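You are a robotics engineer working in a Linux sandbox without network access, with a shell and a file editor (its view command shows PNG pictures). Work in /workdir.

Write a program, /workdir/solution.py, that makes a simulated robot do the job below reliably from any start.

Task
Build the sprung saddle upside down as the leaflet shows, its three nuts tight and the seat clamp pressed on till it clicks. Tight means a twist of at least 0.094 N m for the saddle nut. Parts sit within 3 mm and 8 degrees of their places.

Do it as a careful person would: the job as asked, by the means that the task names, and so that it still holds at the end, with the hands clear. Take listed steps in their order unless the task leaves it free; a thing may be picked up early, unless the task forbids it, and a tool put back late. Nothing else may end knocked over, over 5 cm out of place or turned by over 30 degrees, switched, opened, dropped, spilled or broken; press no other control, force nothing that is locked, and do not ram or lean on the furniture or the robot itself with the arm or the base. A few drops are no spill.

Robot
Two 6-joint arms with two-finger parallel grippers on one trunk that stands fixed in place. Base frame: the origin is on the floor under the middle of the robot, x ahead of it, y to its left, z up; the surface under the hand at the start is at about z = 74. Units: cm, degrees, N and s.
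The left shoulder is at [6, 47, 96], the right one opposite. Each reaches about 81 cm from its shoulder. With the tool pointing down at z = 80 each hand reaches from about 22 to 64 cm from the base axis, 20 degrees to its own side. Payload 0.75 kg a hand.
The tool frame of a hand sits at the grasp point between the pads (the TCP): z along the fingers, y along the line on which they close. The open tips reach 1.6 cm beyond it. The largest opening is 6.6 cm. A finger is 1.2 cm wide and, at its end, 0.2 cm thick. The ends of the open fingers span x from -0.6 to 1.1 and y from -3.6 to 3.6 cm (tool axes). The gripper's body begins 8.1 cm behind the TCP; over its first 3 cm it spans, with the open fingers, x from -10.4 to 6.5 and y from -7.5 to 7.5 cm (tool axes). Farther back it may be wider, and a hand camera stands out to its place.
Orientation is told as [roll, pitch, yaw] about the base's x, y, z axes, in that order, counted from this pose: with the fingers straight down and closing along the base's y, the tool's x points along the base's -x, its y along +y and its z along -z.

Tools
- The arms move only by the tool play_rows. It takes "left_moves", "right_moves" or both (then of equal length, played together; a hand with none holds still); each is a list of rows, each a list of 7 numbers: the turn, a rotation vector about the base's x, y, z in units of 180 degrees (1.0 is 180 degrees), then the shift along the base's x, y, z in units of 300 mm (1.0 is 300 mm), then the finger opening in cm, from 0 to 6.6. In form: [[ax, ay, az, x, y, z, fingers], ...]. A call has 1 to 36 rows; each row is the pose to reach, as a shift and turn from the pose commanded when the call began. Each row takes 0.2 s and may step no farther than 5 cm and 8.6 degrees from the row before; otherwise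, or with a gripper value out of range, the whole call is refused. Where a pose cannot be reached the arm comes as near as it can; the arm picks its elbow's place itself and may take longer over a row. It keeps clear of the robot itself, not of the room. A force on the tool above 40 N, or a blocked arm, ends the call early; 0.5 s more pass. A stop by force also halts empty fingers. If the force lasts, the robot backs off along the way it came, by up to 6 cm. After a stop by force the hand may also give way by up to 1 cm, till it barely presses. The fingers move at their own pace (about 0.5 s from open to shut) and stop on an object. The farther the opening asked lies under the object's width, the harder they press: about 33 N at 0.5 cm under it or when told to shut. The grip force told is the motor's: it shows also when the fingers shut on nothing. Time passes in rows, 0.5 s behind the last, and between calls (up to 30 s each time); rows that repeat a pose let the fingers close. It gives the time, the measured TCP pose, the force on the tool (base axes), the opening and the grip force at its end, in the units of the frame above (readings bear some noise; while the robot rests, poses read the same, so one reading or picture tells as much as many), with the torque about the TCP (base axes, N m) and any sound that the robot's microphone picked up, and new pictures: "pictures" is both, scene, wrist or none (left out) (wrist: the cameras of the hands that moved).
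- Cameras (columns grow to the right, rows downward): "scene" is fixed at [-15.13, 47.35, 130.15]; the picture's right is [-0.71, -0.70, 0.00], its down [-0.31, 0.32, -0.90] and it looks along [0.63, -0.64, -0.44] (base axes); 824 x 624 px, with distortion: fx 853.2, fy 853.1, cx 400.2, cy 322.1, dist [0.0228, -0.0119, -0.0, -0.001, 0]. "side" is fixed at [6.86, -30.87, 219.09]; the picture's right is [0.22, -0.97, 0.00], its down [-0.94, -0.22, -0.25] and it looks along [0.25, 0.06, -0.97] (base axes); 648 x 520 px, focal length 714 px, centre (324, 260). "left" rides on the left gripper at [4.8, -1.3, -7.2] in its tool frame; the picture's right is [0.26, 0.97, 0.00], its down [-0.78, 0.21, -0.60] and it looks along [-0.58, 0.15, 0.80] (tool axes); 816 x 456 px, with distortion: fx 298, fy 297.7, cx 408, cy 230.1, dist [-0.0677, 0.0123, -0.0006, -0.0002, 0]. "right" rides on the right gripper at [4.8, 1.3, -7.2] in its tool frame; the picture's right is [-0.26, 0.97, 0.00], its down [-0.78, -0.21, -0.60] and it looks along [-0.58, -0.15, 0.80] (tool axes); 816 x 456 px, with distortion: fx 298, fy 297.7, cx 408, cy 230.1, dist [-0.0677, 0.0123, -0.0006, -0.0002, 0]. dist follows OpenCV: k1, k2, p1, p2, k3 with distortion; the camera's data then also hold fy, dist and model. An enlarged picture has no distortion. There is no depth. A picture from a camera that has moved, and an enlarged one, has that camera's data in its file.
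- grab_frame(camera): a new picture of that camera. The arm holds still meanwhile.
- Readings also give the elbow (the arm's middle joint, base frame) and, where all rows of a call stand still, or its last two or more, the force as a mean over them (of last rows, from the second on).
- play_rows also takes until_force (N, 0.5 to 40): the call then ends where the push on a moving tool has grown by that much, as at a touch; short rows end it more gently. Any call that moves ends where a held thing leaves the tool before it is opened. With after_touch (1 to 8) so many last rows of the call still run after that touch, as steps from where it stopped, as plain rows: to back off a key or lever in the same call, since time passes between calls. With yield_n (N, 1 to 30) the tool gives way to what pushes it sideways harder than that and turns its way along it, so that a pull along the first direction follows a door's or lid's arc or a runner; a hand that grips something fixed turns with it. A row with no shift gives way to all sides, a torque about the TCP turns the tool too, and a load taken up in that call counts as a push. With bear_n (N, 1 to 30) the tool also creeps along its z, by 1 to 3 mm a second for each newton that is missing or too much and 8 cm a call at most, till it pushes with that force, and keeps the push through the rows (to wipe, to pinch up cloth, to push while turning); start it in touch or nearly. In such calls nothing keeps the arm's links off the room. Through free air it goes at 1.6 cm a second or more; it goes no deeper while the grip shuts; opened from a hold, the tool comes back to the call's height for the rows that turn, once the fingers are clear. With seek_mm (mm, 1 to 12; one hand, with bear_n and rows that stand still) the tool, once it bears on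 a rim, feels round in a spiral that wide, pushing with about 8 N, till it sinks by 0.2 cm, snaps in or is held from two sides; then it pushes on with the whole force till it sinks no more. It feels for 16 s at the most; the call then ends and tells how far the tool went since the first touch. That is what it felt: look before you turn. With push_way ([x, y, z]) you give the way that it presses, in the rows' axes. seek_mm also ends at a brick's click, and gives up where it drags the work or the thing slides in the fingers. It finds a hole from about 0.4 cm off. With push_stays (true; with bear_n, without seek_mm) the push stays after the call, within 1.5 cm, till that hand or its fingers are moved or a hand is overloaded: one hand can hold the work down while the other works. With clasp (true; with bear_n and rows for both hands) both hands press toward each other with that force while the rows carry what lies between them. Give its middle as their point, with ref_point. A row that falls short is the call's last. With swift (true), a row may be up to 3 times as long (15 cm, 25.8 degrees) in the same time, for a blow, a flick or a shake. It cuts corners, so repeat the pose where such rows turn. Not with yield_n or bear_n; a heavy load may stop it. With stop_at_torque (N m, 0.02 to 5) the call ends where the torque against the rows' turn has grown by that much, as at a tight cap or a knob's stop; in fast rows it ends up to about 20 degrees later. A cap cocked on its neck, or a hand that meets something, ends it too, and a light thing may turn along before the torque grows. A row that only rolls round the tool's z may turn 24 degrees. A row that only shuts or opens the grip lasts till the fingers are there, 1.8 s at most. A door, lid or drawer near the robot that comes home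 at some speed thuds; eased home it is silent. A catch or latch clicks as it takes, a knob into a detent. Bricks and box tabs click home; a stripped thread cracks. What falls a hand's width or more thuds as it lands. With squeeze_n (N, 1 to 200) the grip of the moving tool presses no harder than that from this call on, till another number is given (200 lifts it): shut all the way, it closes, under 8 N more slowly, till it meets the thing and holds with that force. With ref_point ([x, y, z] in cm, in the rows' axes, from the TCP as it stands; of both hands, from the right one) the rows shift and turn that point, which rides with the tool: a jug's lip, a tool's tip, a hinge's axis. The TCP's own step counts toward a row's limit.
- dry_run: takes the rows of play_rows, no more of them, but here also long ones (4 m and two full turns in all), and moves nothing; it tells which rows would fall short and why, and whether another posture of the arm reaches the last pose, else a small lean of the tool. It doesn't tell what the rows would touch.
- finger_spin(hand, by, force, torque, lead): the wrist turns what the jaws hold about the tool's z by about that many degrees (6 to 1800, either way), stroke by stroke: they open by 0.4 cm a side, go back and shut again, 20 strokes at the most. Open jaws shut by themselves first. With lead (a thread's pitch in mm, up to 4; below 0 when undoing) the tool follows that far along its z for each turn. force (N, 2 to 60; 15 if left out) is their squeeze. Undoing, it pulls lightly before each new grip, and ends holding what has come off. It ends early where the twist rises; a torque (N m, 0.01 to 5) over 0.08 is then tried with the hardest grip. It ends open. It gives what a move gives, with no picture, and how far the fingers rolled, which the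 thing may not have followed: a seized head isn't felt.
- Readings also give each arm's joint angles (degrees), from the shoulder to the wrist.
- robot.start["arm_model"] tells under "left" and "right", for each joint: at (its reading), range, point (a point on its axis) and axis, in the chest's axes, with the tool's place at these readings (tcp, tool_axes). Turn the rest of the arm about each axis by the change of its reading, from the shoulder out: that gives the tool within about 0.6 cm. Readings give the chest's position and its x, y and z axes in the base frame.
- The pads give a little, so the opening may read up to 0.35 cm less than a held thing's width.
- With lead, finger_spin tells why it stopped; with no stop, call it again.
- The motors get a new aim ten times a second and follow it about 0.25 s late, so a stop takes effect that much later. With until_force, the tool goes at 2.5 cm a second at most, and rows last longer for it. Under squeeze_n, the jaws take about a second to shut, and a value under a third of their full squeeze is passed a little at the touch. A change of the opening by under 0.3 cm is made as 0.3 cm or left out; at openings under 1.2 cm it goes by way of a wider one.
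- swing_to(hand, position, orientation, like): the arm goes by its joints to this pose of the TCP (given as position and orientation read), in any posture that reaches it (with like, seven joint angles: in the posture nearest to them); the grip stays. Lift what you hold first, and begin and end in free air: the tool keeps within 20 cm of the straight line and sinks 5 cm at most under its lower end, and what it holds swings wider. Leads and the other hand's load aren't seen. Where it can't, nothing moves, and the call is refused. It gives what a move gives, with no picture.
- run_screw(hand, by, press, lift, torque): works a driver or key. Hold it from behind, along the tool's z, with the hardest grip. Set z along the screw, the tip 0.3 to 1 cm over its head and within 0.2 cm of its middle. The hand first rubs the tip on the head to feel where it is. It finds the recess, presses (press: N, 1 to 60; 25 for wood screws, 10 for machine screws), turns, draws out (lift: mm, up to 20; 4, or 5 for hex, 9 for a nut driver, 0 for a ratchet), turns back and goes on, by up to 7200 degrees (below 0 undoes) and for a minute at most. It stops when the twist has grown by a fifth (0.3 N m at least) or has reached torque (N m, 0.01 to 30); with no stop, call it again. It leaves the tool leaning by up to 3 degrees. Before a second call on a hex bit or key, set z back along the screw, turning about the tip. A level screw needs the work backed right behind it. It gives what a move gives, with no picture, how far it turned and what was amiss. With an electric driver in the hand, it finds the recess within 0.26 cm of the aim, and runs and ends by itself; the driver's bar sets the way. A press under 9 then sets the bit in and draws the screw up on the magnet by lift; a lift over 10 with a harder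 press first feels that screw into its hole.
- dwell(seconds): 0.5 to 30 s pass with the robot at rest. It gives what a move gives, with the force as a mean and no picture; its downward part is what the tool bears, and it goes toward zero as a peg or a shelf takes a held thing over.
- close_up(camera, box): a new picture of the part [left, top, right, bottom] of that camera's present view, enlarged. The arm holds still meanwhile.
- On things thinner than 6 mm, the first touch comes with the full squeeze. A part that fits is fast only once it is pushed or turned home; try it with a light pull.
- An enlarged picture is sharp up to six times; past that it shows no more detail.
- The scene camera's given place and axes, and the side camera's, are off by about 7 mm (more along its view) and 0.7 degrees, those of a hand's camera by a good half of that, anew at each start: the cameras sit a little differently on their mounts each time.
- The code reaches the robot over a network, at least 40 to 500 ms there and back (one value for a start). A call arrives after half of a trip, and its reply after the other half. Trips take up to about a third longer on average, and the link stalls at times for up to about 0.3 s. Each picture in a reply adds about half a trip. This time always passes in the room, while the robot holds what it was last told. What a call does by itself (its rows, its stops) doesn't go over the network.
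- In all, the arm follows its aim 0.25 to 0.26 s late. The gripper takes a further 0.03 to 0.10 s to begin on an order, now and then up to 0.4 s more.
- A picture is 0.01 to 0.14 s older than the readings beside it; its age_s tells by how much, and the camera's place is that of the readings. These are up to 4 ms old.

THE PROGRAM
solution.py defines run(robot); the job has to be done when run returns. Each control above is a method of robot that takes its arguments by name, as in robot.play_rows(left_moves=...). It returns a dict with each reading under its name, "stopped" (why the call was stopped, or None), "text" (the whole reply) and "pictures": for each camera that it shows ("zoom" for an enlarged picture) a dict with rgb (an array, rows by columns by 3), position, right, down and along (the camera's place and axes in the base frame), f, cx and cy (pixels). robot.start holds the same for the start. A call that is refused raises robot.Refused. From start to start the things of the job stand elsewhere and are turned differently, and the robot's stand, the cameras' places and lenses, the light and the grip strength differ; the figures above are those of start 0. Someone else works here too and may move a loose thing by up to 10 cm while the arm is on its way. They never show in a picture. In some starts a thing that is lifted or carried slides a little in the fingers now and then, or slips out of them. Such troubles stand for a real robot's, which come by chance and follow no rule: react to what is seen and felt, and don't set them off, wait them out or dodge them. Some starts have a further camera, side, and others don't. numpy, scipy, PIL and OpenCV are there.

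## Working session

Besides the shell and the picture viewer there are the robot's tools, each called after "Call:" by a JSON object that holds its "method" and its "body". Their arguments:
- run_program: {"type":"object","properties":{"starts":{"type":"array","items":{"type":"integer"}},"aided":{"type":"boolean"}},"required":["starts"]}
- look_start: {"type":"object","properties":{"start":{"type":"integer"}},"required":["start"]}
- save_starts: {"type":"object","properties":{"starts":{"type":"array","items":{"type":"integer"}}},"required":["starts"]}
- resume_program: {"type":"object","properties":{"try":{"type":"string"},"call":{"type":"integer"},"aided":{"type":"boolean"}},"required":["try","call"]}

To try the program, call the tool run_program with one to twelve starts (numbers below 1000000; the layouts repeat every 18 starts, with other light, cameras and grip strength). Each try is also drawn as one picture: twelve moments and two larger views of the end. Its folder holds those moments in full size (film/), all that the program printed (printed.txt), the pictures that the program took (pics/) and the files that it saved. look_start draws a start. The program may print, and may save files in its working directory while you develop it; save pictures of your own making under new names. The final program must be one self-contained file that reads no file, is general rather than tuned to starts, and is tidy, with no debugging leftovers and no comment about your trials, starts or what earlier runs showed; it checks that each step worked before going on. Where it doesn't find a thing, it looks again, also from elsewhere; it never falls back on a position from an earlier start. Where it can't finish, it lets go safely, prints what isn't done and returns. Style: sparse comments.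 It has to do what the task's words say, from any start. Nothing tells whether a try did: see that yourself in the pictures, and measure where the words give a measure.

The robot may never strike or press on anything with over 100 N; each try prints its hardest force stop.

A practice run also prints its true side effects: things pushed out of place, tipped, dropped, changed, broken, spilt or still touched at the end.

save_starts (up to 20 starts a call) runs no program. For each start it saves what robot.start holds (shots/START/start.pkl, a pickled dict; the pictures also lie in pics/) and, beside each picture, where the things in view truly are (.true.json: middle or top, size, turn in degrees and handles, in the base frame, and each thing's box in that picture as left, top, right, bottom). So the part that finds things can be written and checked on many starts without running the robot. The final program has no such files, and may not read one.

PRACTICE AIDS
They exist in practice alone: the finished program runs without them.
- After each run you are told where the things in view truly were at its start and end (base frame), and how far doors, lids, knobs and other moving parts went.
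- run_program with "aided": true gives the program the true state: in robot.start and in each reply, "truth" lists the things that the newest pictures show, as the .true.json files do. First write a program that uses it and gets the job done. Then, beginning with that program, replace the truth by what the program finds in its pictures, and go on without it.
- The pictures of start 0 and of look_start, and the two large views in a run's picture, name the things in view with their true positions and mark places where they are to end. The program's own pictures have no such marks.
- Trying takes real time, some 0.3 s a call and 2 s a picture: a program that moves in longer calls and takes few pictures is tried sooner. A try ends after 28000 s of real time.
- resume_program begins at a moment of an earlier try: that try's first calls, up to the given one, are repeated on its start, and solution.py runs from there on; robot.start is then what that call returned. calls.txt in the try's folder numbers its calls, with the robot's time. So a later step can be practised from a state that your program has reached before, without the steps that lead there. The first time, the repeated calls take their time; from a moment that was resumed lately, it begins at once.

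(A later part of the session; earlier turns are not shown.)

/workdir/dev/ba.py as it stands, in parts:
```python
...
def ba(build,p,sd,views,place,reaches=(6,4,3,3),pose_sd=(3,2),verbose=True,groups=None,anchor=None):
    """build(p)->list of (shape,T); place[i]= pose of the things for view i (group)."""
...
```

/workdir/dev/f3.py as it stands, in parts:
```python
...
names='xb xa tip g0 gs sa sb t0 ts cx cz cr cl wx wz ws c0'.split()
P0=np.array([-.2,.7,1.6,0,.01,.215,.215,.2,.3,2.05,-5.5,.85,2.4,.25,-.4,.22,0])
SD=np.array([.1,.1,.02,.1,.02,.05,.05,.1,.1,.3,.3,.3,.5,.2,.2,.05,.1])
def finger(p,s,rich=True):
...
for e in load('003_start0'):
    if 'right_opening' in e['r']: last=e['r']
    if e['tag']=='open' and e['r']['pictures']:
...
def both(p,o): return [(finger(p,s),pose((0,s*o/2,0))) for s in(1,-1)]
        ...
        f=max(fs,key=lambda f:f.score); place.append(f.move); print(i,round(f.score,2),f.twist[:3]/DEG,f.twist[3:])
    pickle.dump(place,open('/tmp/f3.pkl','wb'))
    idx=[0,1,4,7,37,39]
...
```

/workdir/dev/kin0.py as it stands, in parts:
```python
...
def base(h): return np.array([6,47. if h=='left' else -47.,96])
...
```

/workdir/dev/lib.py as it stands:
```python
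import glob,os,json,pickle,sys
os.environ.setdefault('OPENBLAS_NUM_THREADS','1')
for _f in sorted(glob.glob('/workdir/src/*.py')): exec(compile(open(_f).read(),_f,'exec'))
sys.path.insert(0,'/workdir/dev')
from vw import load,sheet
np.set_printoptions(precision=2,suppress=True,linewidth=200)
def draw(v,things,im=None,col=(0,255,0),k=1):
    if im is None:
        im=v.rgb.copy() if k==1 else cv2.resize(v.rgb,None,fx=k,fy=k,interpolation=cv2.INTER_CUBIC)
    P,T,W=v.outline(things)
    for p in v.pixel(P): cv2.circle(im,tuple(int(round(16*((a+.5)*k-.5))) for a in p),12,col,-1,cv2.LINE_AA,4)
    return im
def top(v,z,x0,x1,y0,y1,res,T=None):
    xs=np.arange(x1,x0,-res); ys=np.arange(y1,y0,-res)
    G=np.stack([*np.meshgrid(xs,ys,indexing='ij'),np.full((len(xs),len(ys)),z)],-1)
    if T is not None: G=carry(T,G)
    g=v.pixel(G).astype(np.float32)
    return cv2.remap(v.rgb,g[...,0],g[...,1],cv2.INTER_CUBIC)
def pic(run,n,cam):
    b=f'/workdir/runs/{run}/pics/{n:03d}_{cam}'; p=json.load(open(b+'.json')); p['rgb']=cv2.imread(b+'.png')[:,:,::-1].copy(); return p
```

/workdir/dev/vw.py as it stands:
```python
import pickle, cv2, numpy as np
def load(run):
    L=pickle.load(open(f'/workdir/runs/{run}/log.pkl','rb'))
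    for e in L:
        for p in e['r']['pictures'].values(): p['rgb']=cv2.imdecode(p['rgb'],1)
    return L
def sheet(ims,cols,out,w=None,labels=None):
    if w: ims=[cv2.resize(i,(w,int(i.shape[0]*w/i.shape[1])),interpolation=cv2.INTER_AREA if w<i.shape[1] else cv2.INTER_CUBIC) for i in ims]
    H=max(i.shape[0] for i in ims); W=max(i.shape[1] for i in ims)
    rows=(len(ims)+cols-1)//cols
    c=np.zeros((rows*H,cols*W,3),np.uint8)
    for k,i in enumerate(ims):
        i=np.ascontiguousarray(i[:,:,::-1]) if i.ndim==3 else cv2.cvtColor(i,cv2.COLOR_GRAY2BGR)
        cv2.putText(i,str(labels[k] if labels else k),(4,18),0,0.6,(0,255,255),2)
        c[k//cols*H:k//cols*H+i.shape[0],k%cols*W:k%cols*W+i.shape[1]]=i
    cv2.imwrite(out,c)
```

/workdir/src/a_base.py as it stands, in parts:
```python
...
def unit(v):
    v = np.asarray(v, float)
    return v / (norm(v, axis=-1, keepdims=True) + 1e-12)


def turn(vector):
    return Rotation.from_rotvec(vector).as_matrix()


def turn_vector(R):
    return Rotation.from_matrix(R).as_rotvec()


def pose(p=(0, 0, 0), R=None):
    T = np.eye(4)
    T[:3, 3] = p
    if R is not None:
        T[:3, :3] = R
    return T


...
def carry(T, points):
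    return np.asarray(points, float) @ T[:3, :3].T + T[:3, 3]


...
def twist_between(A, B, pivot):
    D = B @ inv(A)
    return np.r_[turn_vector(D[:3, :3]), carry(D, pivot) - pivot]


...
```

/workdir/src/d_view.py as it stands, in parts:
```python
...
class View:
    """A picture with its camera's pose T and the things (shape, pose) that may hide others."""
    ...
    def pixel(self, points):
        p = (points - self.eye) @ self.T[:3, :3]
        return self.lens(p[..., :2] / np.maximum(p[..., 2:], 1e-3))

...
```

View /tmp/a.png

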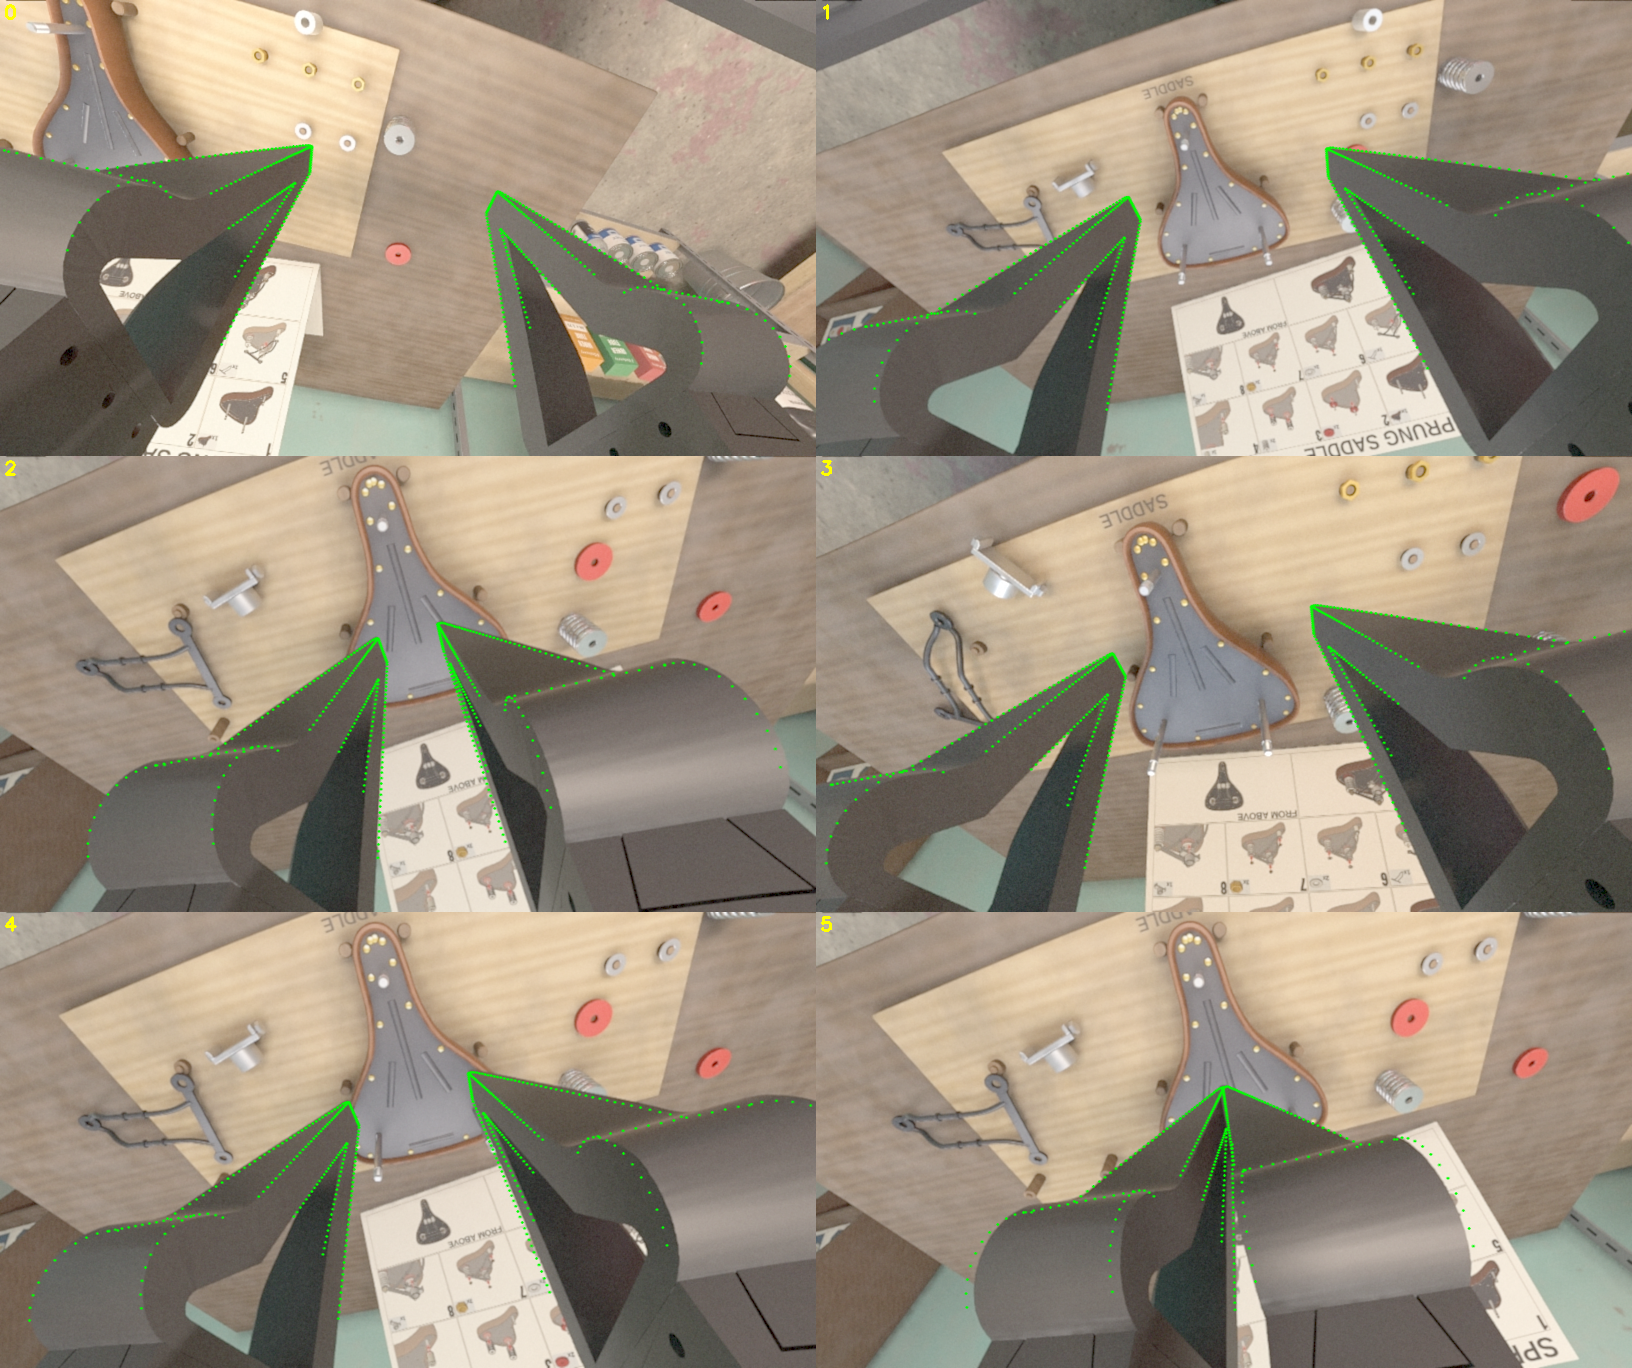

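```bash
cd /workdir/dev; cat > x1.py <<'E'
from lib import *
UPPER,FORE,HAND,BEND=30.58,30.0,19.98,78.77*DEG
LOW=np.array([-175,-104,14,-175,-105,-175])*DEG; HIGH=np.array([175,70,178,175,126,175])*DEG
TOOL=np.array([[0,0,1.],[0,1,0],[-1,0,0]])
def rot(k,a):
    c,s=np.cos(a),np.sin(a); R=np.eye(3); i,j=(k+1)%3,(k+2)%3; R[i,i]=R[j,j]=c; R[j,i]=s; R[i,j]=-s; return R
def rpy(r,p,y): return Rotation.from_euler('xyz',[r,p,y],degrees=True).as_matrix()@np.diag([-1.,1,-1])
def torpy(R): return Rotation.from_matrix(R@np.diag([-1.,1,-1])).as_euler('xyz',degrees=True)
def fk(base,q):
    A=rot(2,q[0]); B=A@rot(1,q[1]-BEND); C=A@rot(1,q[1]+q[2]-np.pi/2); D=C@rot(0,q[3])@rot(1,q[4])@rot(0,q[5])
    return base@pose(UPPER*B[:,0]+FORE*C[:,0]+HAND*D[:,0],D@TOOL)
def ik(base,T):
    T=inv(base)@T; w=T[:3,3]-HAND*T[:3,2]; a=np.arctan2(w[1],w[0]); r=np.hypot(w[0],w[1]); d=np.hypot(r,w[2])
    if d>UPPER+FORE: return None
    e1=np.arctan2(w[2],r)+np.arccos((UPPER**2+d*d-FORE**2)/(2*UPPER*d)); e2=np.arctan2(w[2],r)-np.arccos((FORE**2+d*d-UPPER**2)/(2*FORE*d))
    M=(rot(2,a)@rot(1,-e2)).T@T[:3,:3]@TOOL.T
    q=np.array([a,BEND-e1,np.pi/2-e2-(BEND-e1),np.arctan2(M[1,0],-M[2,0]),np.arccos(M[0,0]),np.arctan2(M[0,1],M[0,2])])
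    return q if (q>LOW+.05).all() and (q<HIGH-.05).all() else None
def base_of(r,h): return pose(r['chest position'],np.array(r['chest axes']).T)@pose((6,47 if h=='left' else -47,-.02))
def jr(h,r):
    q=np.array(r[h+'_joint angles'])[[0,1,3,4,5,6]]*DEG
    if h=='left': q[[0,3,5]]*=-1
    return q
def tool(r,h): return pose(r[h+'_position'],rpy(*r[h+'_orientation']))
class Xp:
    def __init__(s,robot):
        s.r=robot; s.last=robot.start; s.log=[]; s.base={h:base_of(s.last,h) for h in('left','right')}; s.aim={}; s.o={'left':6.6,'right':6.6}
        s.keep('start',robot.start)
        for h in s.base: s.reset(h)
    def reset(s,h):
        q=jr(h,s.last); T=fk(s.base[h],q); s.aim[h]=q
        s.keep('swing',s.r.swing_to(hand=h,position=T[:3,3].tolist(),orientation=torpy(T[:3,:3]).tolist()),hand=h)
    def keep(s,tag,r,**k):
        d={a:b for a,b in r.items() if a!='pictures'}
        d['pictures']={c:dict(p,rgb=cv2.imencode('.png',p['rgb'])[1]) for c,p in (r.get('pictures') or {}).items()}
        if 'left_position' in r: s.last={a:b for a,b in r.items() if a!='pictures'}
        s.log.append(dict(tag=tag,r=d,aim=dict(s.aim),o=dict(s.o),last=s.last,**k))
    def save(s): pickle.dump(s.log,open('log.pkl','wb'))
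    def rows(s,h,qs,o=None,tag='move',**kw):
        o=s.o[h] if o is None else o; T0=fk(s.base[h],s.aim[h]); rows=[]
        for q in qs:
            T=fk(s.base[h],q); rows.append([*map(float,turn_vector(T[:3,:3]@T0[:3,:3].T)/np.pi),*map(float,(T[:3,3]-T0[:3,3])/30),o])
        r=s.r.play_rows(**{h+'_moves':rows},**kw); s.aim[h]=qs[-1]; s.o[h]=o; s.keep(tag,r,hand=h,qs=qs); return r
    def go(s,h,q,o=None,hold=1,**kw):
        q0=s.aim[h]; path=[fk(s.base[h],q0+(q-q0)*u) for u in np.linspace(0,1,21)]
        n=int(np.ceil(20*max(max(norm(a[:3,3]-b[:3,3])/4,norm(turn_vector(a[:3,:3]@b[:3,:3].T))/DEG/8) for a,b in zip(path,path[1:]))))or 1
        qs=[q0+(q-q0)*(i+1)/n for i in range(n)]+[q]*hold
        while len(qs)>36: s.rows(h,qs[:30],o,tag='part'); qs=qs[30:]
        return s.rows(h,qs,o,**kw)
    def pic(s,cam,tag=''):
        r=s.r.grab_frame(camera=cam); s.keep(tag,r,hand=cam); return r['pictures'][cam]
    def zoom(s,cam,box,tag=''):
        r=s.r.close_up(camera=cam,box=[int(b) for b in box]); s.keep(tag,r,hand=cam); return r['pictures']['zoom']
MOUNT={'left':pose((4.82,-1.25,-7.25),np.array([[.256,-.7756,-.577],[.9667,.2056,.1527],[0,-.5968,.8024]])),'right':pose((4.82,1.25,-7.25),np.array([[-.256,-.7756,-.577],[.9667,-.2056,-.1527],[0,-.5968,.8024]]))}
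E
cat > ../solution.py <<'E'
import sys; sys.path.insert(0,'/workdir/dev')
from x1 import *
def run(robot):
    x=Xp(robot); T={}; rng=np.random.default_rng(1)
    for t in robot.start['truth']: T.setdefault(t['name'],[]).append(np.array(t['centre']))
    B=T['saddle board'][0]; home={h:x.aim[h] for h in x.aim}
    park={'left':ik(x.base['left'],pose((28,42,104),rpy(0,0,0))),'right':ik(x.base['right'],pose((28,-50,104),rpy(0,0,0)))}
    def views(h,C,dist,n,tag,z):
        out=[]; cam=MOUNT[h][:3,3]; look=unit(np.array([1.5,0,2.])-cam)
        for k in range(3000):
            R=rpy(0,0,rng.uniform(-180,180)); R=turn(np.r_[rng.normal(0,.3,2),0])@R
            P=pose(C-R@(cam+look*dist*rng.uniform(.9,1.1)),R); q=ik(x.base[h],P)
            if q is None or q[4]<.4 or abs(q[3])>1.2: continue
            G=carry(P,[[0,3.6,1.6],[0,-3.6,1.6],[-10.4,7.5,-8],[-10.4,-7.5,-8],[6.5,7.5,-8],[6.5,-7.5,-8],[10,0,-8]])
            near=(abs(G[:,0]-B[0])<18)&(abs(G[:,1]-B[1]-1)<16)
            if (G[:,2]<np.where(near,90,83)).any() or (G[:,0]>B[0]+19).any() or (G[:,0]<20).any(): continue
            out.append((q,R@look))
        if not out: return
        pick=[0]
        while len(pick)<min(n,len(out)): pick.append(int(np.argmax([min(norm(o[1]-out[j][1])+.15*abs(o[0][5]-out[j][0][5]) for j in pick) for o in out])))
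        qs=sorted([out[j][0] for j in pick],key=lambda q:q[5]*(1 if x.aim[h][5]<0 else -1))
        up=np.array([0,-.25,0,0,0,0]); x.go(h,x.aim[h]+up); x.go(h,qs[0]+up)
        for q in qs:
            x.go(h,(q+x.aim[h])/2+up*.5); x.go(h,q,hold=2); v=View(x.pic(h,tag))
            if z:
                u=v.pixel(C); w=v.size/z/2; u=np.clip(u,w,v.size-w); x.zoom(h,[*(u-w),*(u+w)],tag+'z')
    x.go('left',park['left'])
    for h in('right','left'):
        if h=='left': x.go('right',x.aim['right']+[0,-.3,0,0,0,0]); x.go('right',park['right'])
        x.go(h,ik(x.base[h],pose((B[0]-6,B[1]+(22 if h=='left' else -16),95),rpy(0,0,0))))
        for o in(0,1,2,3.3,5,6.6): x.go(h,x.aim[h],o,hold=4); x.pic(h,'open')
        views(h,B+[-1,1,3],24,10,'saddle',0)
        if h=='right':
            views(h,T['rail frame'][0],21,7,'frame',1.6); views(h,T['seat clamp'][0],17,6,'clamp',3.5)
        else:
            views(h,B+[-7,24,0],19,4,'nuts',2)
            for name in('coil spring','nose spacer'):
                if name in T: views(h,T[name][0],17,3,name,3.5)
        x.save()
E
cd ..; python - <<'E'
import json
for n in range(18):
    T={}
    import glob
    for f in glob.glob(f'/workdir/shots/{n}/pics/*.true.json'):
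        for t in json.load(open(f))['things']: T[(t['name'],tuple(t['centre']))]=t
    print(n,' | '.join(f"{t['name'].split()[-1]} {t['centre'][0]:.0f},{t['centre'][1]:.0f}"+(f" t{t['tilt']}" if t['tilt'] else '')+(f" y{t['yaw']:.0f}" if t['name'] in('rail frame','seat clamp') else '') for k,t in sorted(T.items()) if t['name'] not in('saddle nut','saddle washer','saddle top') and 'leaf' not in t['name']))
E
```

```text
0 spring 38,13 | spring 54,-2 | spacer 30,1 | frame 43,-55 t7 y-15 | board 44,-22 | clamp 38,-38 t90 y100 | cushion 46,-0 | cushion 57,18
1 spring 47,1 | spring 60,12 t90 | spacer 38,-29 | frame 40,-46 t12 y128 | board 40,-17 | clamp 30,-30 y-90 | cushion 27,22 | cushion 37,-0
2 spring 49,19 | spring 56,9 | spacer 31,7 | frame 49,-41 t7 y10 | board 44,-12 | clamp 31,-29 t73 y-51 | cushion 48,26 | cushion 49,7
3 spring 55,33 | spring 56,9 | spacer 28,19 t90 | frame 41,-36 t13 y-118 | board 44,-7 | clamp 32,-21 t90 y29 | cushion 40,32 | cushion 50,12
4 spring 32,24 | spring 51,5 | spacer 23,6 t90 | frame 39,-50 t13 y-93 | board 40,-17 | clamp 30,-35 t90 y-144 | cushion 40,-2 | cushion 52,14
5 spring 55,-6 | spring 58,16 t90 | spacer 28,-4 t90 | frame 45,-56 t7 y-11 | board 44,-22 | clamp 31,-38 t73 y-134 | cushion 44,-7 | cushion 46,14
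6 spring 51,4 | spring 52,20 t90 | spacer 37,-3 | frame 43,-46 t13 y178 | board 40,-17 | clamp 30,-30 y-90 | cushion 39,23 | cushion 46,-2
7 spring 42,23 | spring 54,10 | spacer 42,-24 | frame 47,-44 t7 y-8 | board 44,-12 | clamp 33,-31 t90 y-69 | cushion 45,6 | cushion 58,25
8 spring 40,20 | spring 60,-1 | spacer 32,-18 t90 | frame 44,-44 t10 y-70 | board 50,-17 | clamp 40,-30 y-90 | cushion 53,15 | cushion 54,2
9 spring 41,21 t90 | spring 54,3 | spacer 43,-2 | frame 44,-45 t13 y-170 | board 44,-17 | clamp 32,-36 t90 y98 | cushion 55,10 | cushion 57,18
10 spring 38,24 | spring 51,1 | spacer 26,-4 | frame 43,-50 t7 y-8 | board 40,-17 | clamp 30,-38 t90 y-115 | cushion 44,-1 | cushion 46,13
11 spring 58,23 | spring 60,10 | spacer 32,-17 t90 | frame 48,-44 t7 y-7 | board 50,-12 | clamp 40,-24 y-90 | cushion 52,4 | cushion 53,16
12 spring 38,16 | spring 55,0 | spacer 32,-7 | frame 49,-52 t10 y-87 | board 44,-22 | clamp 31,-40 t90 y112 | cushion 43,-7 | cushion 48,18
13 spring 48,16 | spring 57,4 | spacer 41,6 | frame 47,-39 t10 y85 | board 44,-12 | clamp 34,-24 y-90 | cushion 40,27 | cushion 48,9
14 spring 35,28 | spring 56,9 | spacer 27,2 t90 | frame 44,-43 t11 y74 | board 44,-12 | clamp 34,-24 y-90 | cushion 45,11 | cushion 60,19 t24
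15 spring 48,25 | spring 50,-0 | spacer 32,1 | frame 43,-51 t7 y-12 | board 40,-17 | clamp 30,-30 y-90 | cushion 42,4 | cushion 51,13
16 spring 48,-6 | spring 54,15 | spacer 43,-8 | frame 45,-55 t7 y-12 | board 40,-22 | clamp 44,-38 t90 y-91 | cushion 43,4 | cushion 50,7
17 spring 32,25 | spring 58,3 | spacer 27,14 t90 | frame 39,-41 t10 y-64 | board 44,-12 | clamp 34,-24 y-90 | cushion 46,6 | cushion 58,17
```

Call:
{"method": "run_program", "body": {"starts": [1,3,5,13], "aided": true}}

```text
start 1: the program ran to its end; ended at 208 s after 169 calls; force stops 0; side effects: none; picture: runs/006_start1/film.png
truly, at the start (base frame, cm): spring cushion middle [27.0, 22.2, 74.4], turned -61.0 degrees; coil spring middle [60.2, 12.3, 75.7], turned 89.0 degrees; saddle washer middle [36.0, 12.0, 75.8], turned -90.0 degrees; spring cushion middle [36.6, -0.3, 75.3], turned -68.0 degrees; coil spring middle [46.6, 0.6, 77.4], turned 21.0 degrees; saddle washer middle [36.0, 6.5, 75.8], turned -90.0 degrees; nose spacer middle [37.5, -28.9, 76.4], turned 139.0 degrees; rail frame middle [39.5, -46.4, 75.3], turned 128.0 degrees; saddle nut middle [29.0, 12.0, 76.0], turned -90.0 degrees; saddle nut middle [29.0, 6.5, 76.0], turned -90.0 degrees; saddle nut middle [29.0, 1.0, 76.0], turned -90.0 degrees; seat clamp middle [29.5, -29.5, 76.6], turned -90.0 degrees; saddle top middle [39.1, -16.0, 80.5], turned -90.0 degrees; saddle board middle [39.5, -17.0, 76.4], turned -90.0 degrees; saddle leaflet middle [68.8, -13.9, 87.3], turned -92.0 degrees
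truly, at the end (base frame, cm): spring cushion middle [27.0, 22.2, 74.4], turned -61.0 degrees; coil spring middle [60.2, 12.3, 75.7], turned 89.0 degrees; saddle washer middle [36.0, 12.0, 75.8], turned -90.0 degrees; spring cushion middle [36.6, -0.3, 75.3], turned -68.0 degrees; coil spring middle [46.6, 0.6, 77.4], turned 21.0 degrees; saddle washer middle [36.0, 6.5, 75.8], turned -90.0 degrees; nose spacer middle [37.5, -28.9, 76.4], turned 139.0 degrees; rail frame middle [39.5, -46.4, 75.3], turned 128.0 degrees; saddle nut middle [29.0, 12.0, 76.0], turned -90.0 degrees; saddle nut middle [29.0, 6.5, 76.0], turned -90.0 degrees; saddle nut middle [29.0, 1.0, 76.0], turned -90.0 degrees; seat clamp middle [29.5, -29.5, 76.6], turned -90.0 degrees; saddle top middle [39.1, -16.0, 80.5], turned -90.0 degrees; saddle board middle [39.5, -17.0, 76.4], turned -90.0 degrees; saddle leaflet middle [68.8, -13.9, 87.3], turned -92.0 degrees

start 3: the program ran to its end; ended at 257 s after 197 calls; force stops 0; side effects: none; picture: runs/006_start3/film.png
truly, at the start (base frame, cm): spring cushion middle [39.7, 32.3, 74.4], turned 131.0 degrees; coil spring middle [55.3, 33.3, 76.5], turned -68.0 degrees; saddle washer middle [41.0, 22.0, 75.8], turned -90.0 degrees; spring cushion middle [50.4, 11.5, 75.3], turned 103.0 degrees; coil spring middle [56.1, 8.9, 77.4], turned 86.0 degrees; saddle washer middle [41.0, 16.5, 75.8], turned -90.0 degrees; nose spacer middle [27.5, 19.1, 75.0], turned -90.0 degrees; rail frame middle [41.2, -35.9, 75.4], turned -118.0 degrees; saddle nut middle [34.0, 22.0, 76.0], turned -90.0 degrees; saddle nut middle [34.0, 16.5, 76.0], turned -90.0 degrees; saddle nut middle [34.0, 11.0, 76.0], turned -90.0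 degrees; seat clamp middle [32.1, -20.6, 76.3], turned 29.0 degrees; saddle top middle [44.1, -6.0, 80.5], turned -90.0 degrees; saddle board middle [44.5, -7.0, 76.4], turned -90.0 degrees; saddle leaflet middle [74.3, 0.4, 87.3], turned -98.0 degrees
truly, at the end (base frame, cm): spring cushion middle [39.7, 32.3, 74.4], turned 131.0 degrees; coil spring middle [55.3, 33.3, 76.5], turned -68.0 degrees; saddle washer middle [41.0, 22.0, 75.8], turned -90.0 degrees; spring cushion middle [50.4, 11.5, 75.3], turned 103.0 degrees; coil spring middle [56.1, 8.9, 77.4], turned 86.0 degrees; saddle washer middle [41.0, 16.5, 75.8], turned -90.0 degrees; nose spacer middle [27.5, 19.1, 75.0], turned -90.0 degrees; rail frame middle [41.2, -35.9, 75.4], turned -118.0 degrees; saddle nut middle [34.0, 22.0, 76.0], turned -90.0 degrees; saddle nut middle [34.0, 16.5, 76.0], turned -90.0 degrees; saddle nut middle [34.0, 11.0, 76.0], turned -90.0 degrees; seat clamp middle [32.1, -20.6, 76.3], turned 29.0 degrees; saddle board middle [44.5, -7.0, 76.4], turned -90.0 degrees; saddle top middle [44.1, -6.0, 80.5], turned -90.0 degrees

start 5: the program ran to its end; ended at 280 s after 197 calls; force stops 0; side effects: none; picture: runs/006_start5/film.png
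truly, at the start (base frame, cm): spring cushion middle [45.5, 14.3, 74.4], turned 61.0 degrees; coil spring middle [58.4, 15.5, 75.7], turned 1.0 degrees; saddle washer middle [41.0, 7.0, 75.8], turned -90.0 degrees; spring cushion middle [43.7, -7.4, 75.3], turned 169.0 degrees; coil spring middle [55.2, -6.5, 77.4], turned -71.0 degrees; saddle washer middle [41.0, 1.5, 75.8], turned -90.0 degrees; nose spacer middle [28.0, -4.4, 75.0], turned -88.0 degrees; rail frame middle [45.0, -56.3, 74.9], turned -11.0 degrees; saddle nut middle [34.0, 7.0, 76.0], turned -90.0 degrees; saddle nut middle [34.0, 1.5, 76.0], turned -90.0 degrees; saddle nut middle [34.0, -4.0, 76.0], turned -90.0 degrees; seat clamp middle [30.6, -37.6, 76.4], turned -134.0 degrees; saddle top middle [44.1, -21.0, 80.5], turned -90.0 degrees; saddle board middle [44.5, -22.0, 76.4], turned -90.0 degrees; saddle leaflet middle [74.3, -13.2, 87.3], turned -85.0 degrees
truly, at the end (base frame, cm): spring cushion middle [45.5, 14.3, 74.4], turned 61.0 degrees; coil spring middle [58.4, 15.5, 75.7], turned 1.0 degrees; saddle washer middle [41.0, 7.0, 75.8], turned -90.0 degrees; spring cushion middle [43.7, -7.4, 75.3], turned 169.0 degrees; coil spring middle [55.2, -6.5, 77.4], turned -71.0 degrees; saddle washer middle [41.0, 1.5, 75.8], turned -90.0 degrees; nose spacer middle [28.0, -4.4, 75.0], turned -88.0 degrees; rail frame middle [45.0, -56.3, 74.9], turned -11.0 degrees; saddle nut middle [34.0, 7.0, 76.0], turned -90.0 degrees; saddle nut middle [34.0, 1.5, 76.0], turned -90.0 degrees; saddle nut middle [34.0, -4.0, 76.0], turned -90.0 degrees; seat clamp middle [30.6, -37.6, 76.4], turned -134.0 degrees; saddle board middle [44.5, -22.0, 76.4], turned -90.0 degrees; saddle top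 middle [44.1, -21.0, 80.5], turned -90.0 degrees; saddle leaflet middle [74.3, -13.2, 87.3], turned -85.0 degrees

start 13: the program ran to its end; ended at 238 s after 197 calls; force stops 0; side effects: none; picture: runs/006_start13/film.png
truly, at the start (base frame, cm): spring cushion middle [40.2, 26.7, 74.4], turned -171.0 degrees; coil spring middle [47.9, 16.2, 77.4], turned 7.0 degrees; saddle washer middle [41.0, 17.0, 75.8], turned -90.0 degrees; spring cushion middle [48.0, 8.7, 75.3], turned -90.0 degrees; coil spring middle [57.4, 4.4, 77.4], turned -79.0 degrees; saddle washer middle [41.0, 11.5, 75.8], turned -90.0 degrees; nose spacer middle [41.0, 6.0, 76.4], turned -90.0 degrees; rail frame middle [46.9, -38.7, 75.8], turned 85.0 degrees; saddle nut middle [34.0, 17.0, 76.0], turned -90.0 degrees; saddle nut middle [34.0, 11.5, 76.0], turned -90.0 degrees; saddle nut middle [34.0, 6.0, 76.0], turned -90.0 degrees; seat clamp middle [34.5, -24.5, 76.6], turned -90.0 degrees; saddle top middle [44.1, -11.0, 80.5], turned -90.0 degrees; saddle board middle [44.5, -12.0, 76.4], turned -90.0 degrees; saddle leaflet middle [73.4, -9.4, 87.3], turned -86.0 degrees
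truly, at the end (base frame, cm): spring cushion middle [40.2, 26.7, 74.4], turned -171.0 degrees; coil spring middle [47.9, 16.2, 77.4], turned 7.0 degrees; saddle washer middle [41.0, 17.0, 75.8], turned -90.0 degrees; spring cushion middle [48.0, 8.7, 75.3], turned -90.0 degrees; coil spring middle [57.4, 4.4, 77.4], turned -79.0 degrees; saddle washer middle [41.0, 11.5, 75.8], turned -90.0 degrees; nose spacer middle [41.0, 6.0, 76.4], turned -90.0 degrees; rail frame middle [46.9, -38.7, 75.8], turned 85.0 degrees; saddle nut middle [34.0, 17.0, 76.0], turned -90.0 degrees; saddle nut middle [34.0, 11.5, 76.0], turned -90.0 degrees; saddle nut middle [34.0, 6.0, 76.0], turned -90.0 degrees; seat clamp middle [34.5, -24.5, 76.6], turned -90.0 degrees; saddle top middle [44.1, -11.0, 80.5], turned -90.0 degrees; saddle board middle [44.5, -12.0, 76.4], turned -90.0 degrees; saddle leaflet middle [73.4, -9.4, 87.3], turned -86.0 degrees
```

```bash
cd /workdir/dev; cat > f5.py <<'E'
import f3
from f3 import *
old=pickle.load(open('/tmp/f3.pkl','rb'))
V=[];G=[];O=[];place=[]
for n in(1,3,5,13):
    L=load(f'006_start{n}')
    for k,h in enumerate(('left','right')):
        for e in L:
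            if e['tag']=='open' and e['hand']==h:
                v=View(e['r']['pictures'][h]); v.T=inv(tool(e['last'],h))@v.T; V.append(v); G.append(len(place)); O.append(e['last'][h+'_opening'])
                v.tone=np.log(cv2.GaussianBlur(v.rgb.astype(np.float32),(0,0),.7)+12)*90
        place.append(old[2*n+k])
print(O[:12])
def build(p):
    F={s:finger(p,s) for s in(1,-1)}
    return lambda i:[(F[s],pose((0,s*O[i]/2,0))) for s in(1,-1)]
for k,x in dict(cr=.9,cl=2.4,gs=.025,cx=1.9,cz=-5.3).items(): P0[names.index(k)]=x
p,sd=ba(build,P0,SD,V,place,reaches=(30,25,20,15,12,10,8,8,6,6,4,4,3,3),groups=G,pose_sd=(.1,.1),anchor=[np.eye(4)]*8)
for n,a,b,c in zip(names,P0,p,sd): print(n,a,round(b,3),round(c,3))
tw=np.array([twist_between(np.eye(4),place[i],V[6*i].eye) for i in range(8)]); tw[:,:3]/=DEG; print(tw)
pickle.dump((p,place),open('/tmp/f5.pkl','wb'))
idx=[0,2,5,18,20,22]
sheet([draw(V[i],[(s,place[G[i]]@T) for s,T in both(p,O[i])],(255*(V[i].rgb/255.)**.5).astype(np.uint8)) for i in idx],2,'/tmp/a.png')
E
python f5.py
```

```text
[6.6, 4.0, 2.0, 0.0]
[0.0, 1.0, 1.99, 3.3, 4.99, 6.6, 0.0, 1.0, 1.99, 3.3, 4.99, 6.6]
reach 30 score 0.422
reach 25 score 0.489
reach 20 score 0.54
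reach 15 score 0.544
reach 12 score 0.551
reach 10 score 0.555
reach 8 score 0.561
reach 8 score 0.562
reach 6 score 0.566
reach 6 score 0.565
reach 4 score 0.564
reach 4 score 0.564
reach 3 score 0.564
reach 3 score 0.564
views [0.12 0.64 0.55 0.58 0.56 0.56 0.16 0.44 0.51 0.42 0.45 0.47 0.16 0.53 0.55 0.53 0.44 0.46 0.12 0.47 0.49 0.54 0.49 0.35 0.26 0.55 0.5  0.53 0.52 0.49 0.15 0.44 0.52 0.56 0.53 0.49 0.1  0.58 0.58
 0.5  0.56 0.52 0.08 0.48 0.52 0.56 0.54 0.46]
xb -0.2 -0.104 0.032
xa 0.7 0.889 0.031
tip 1.6 1.622 0.017
g0 0.0 0.003 0.001
gs 0.025 0.092 0.0
sa 0.215 0.204 0.001
sb 0.215 0.338 0.001
t0 0.2 0.146 0.004
ts 0.3 0.336 0.001
cx 1.9 1.93 0.031
cz -5.3 -5.002 0.018
cr 0.9 0.89 0.002
cl 2.4 2.549 0.004
wx 0.25 0.192 0.031
wz -0.4 0.193 0.025
ws 0.22 0.214 0.002
c0 0.0 -0.315 0.003
[[ 0.35  0.1  -0.05  0.14  0.1   0.38]
 [ 0.05  0.21  0.18 -0.04 -0.26  0.55]
 [ 0.06 -0.09 -0.11 -0.43  0.32  0.27]
 [-0.18  0.05  0.26  0.06 -0.35 -0.19]
 [-0.07 -0.29  0.03 -0.36 -0.15  0.07]
 [ 0.22  0.09  0.24  0.23 -0.09 -0.09]
 [ 0.05  0.07 -0.29  0.2  -0.21 -0.37]
 [-0.13  0.24 -0.07  0.49  0.53  0.14]]
```

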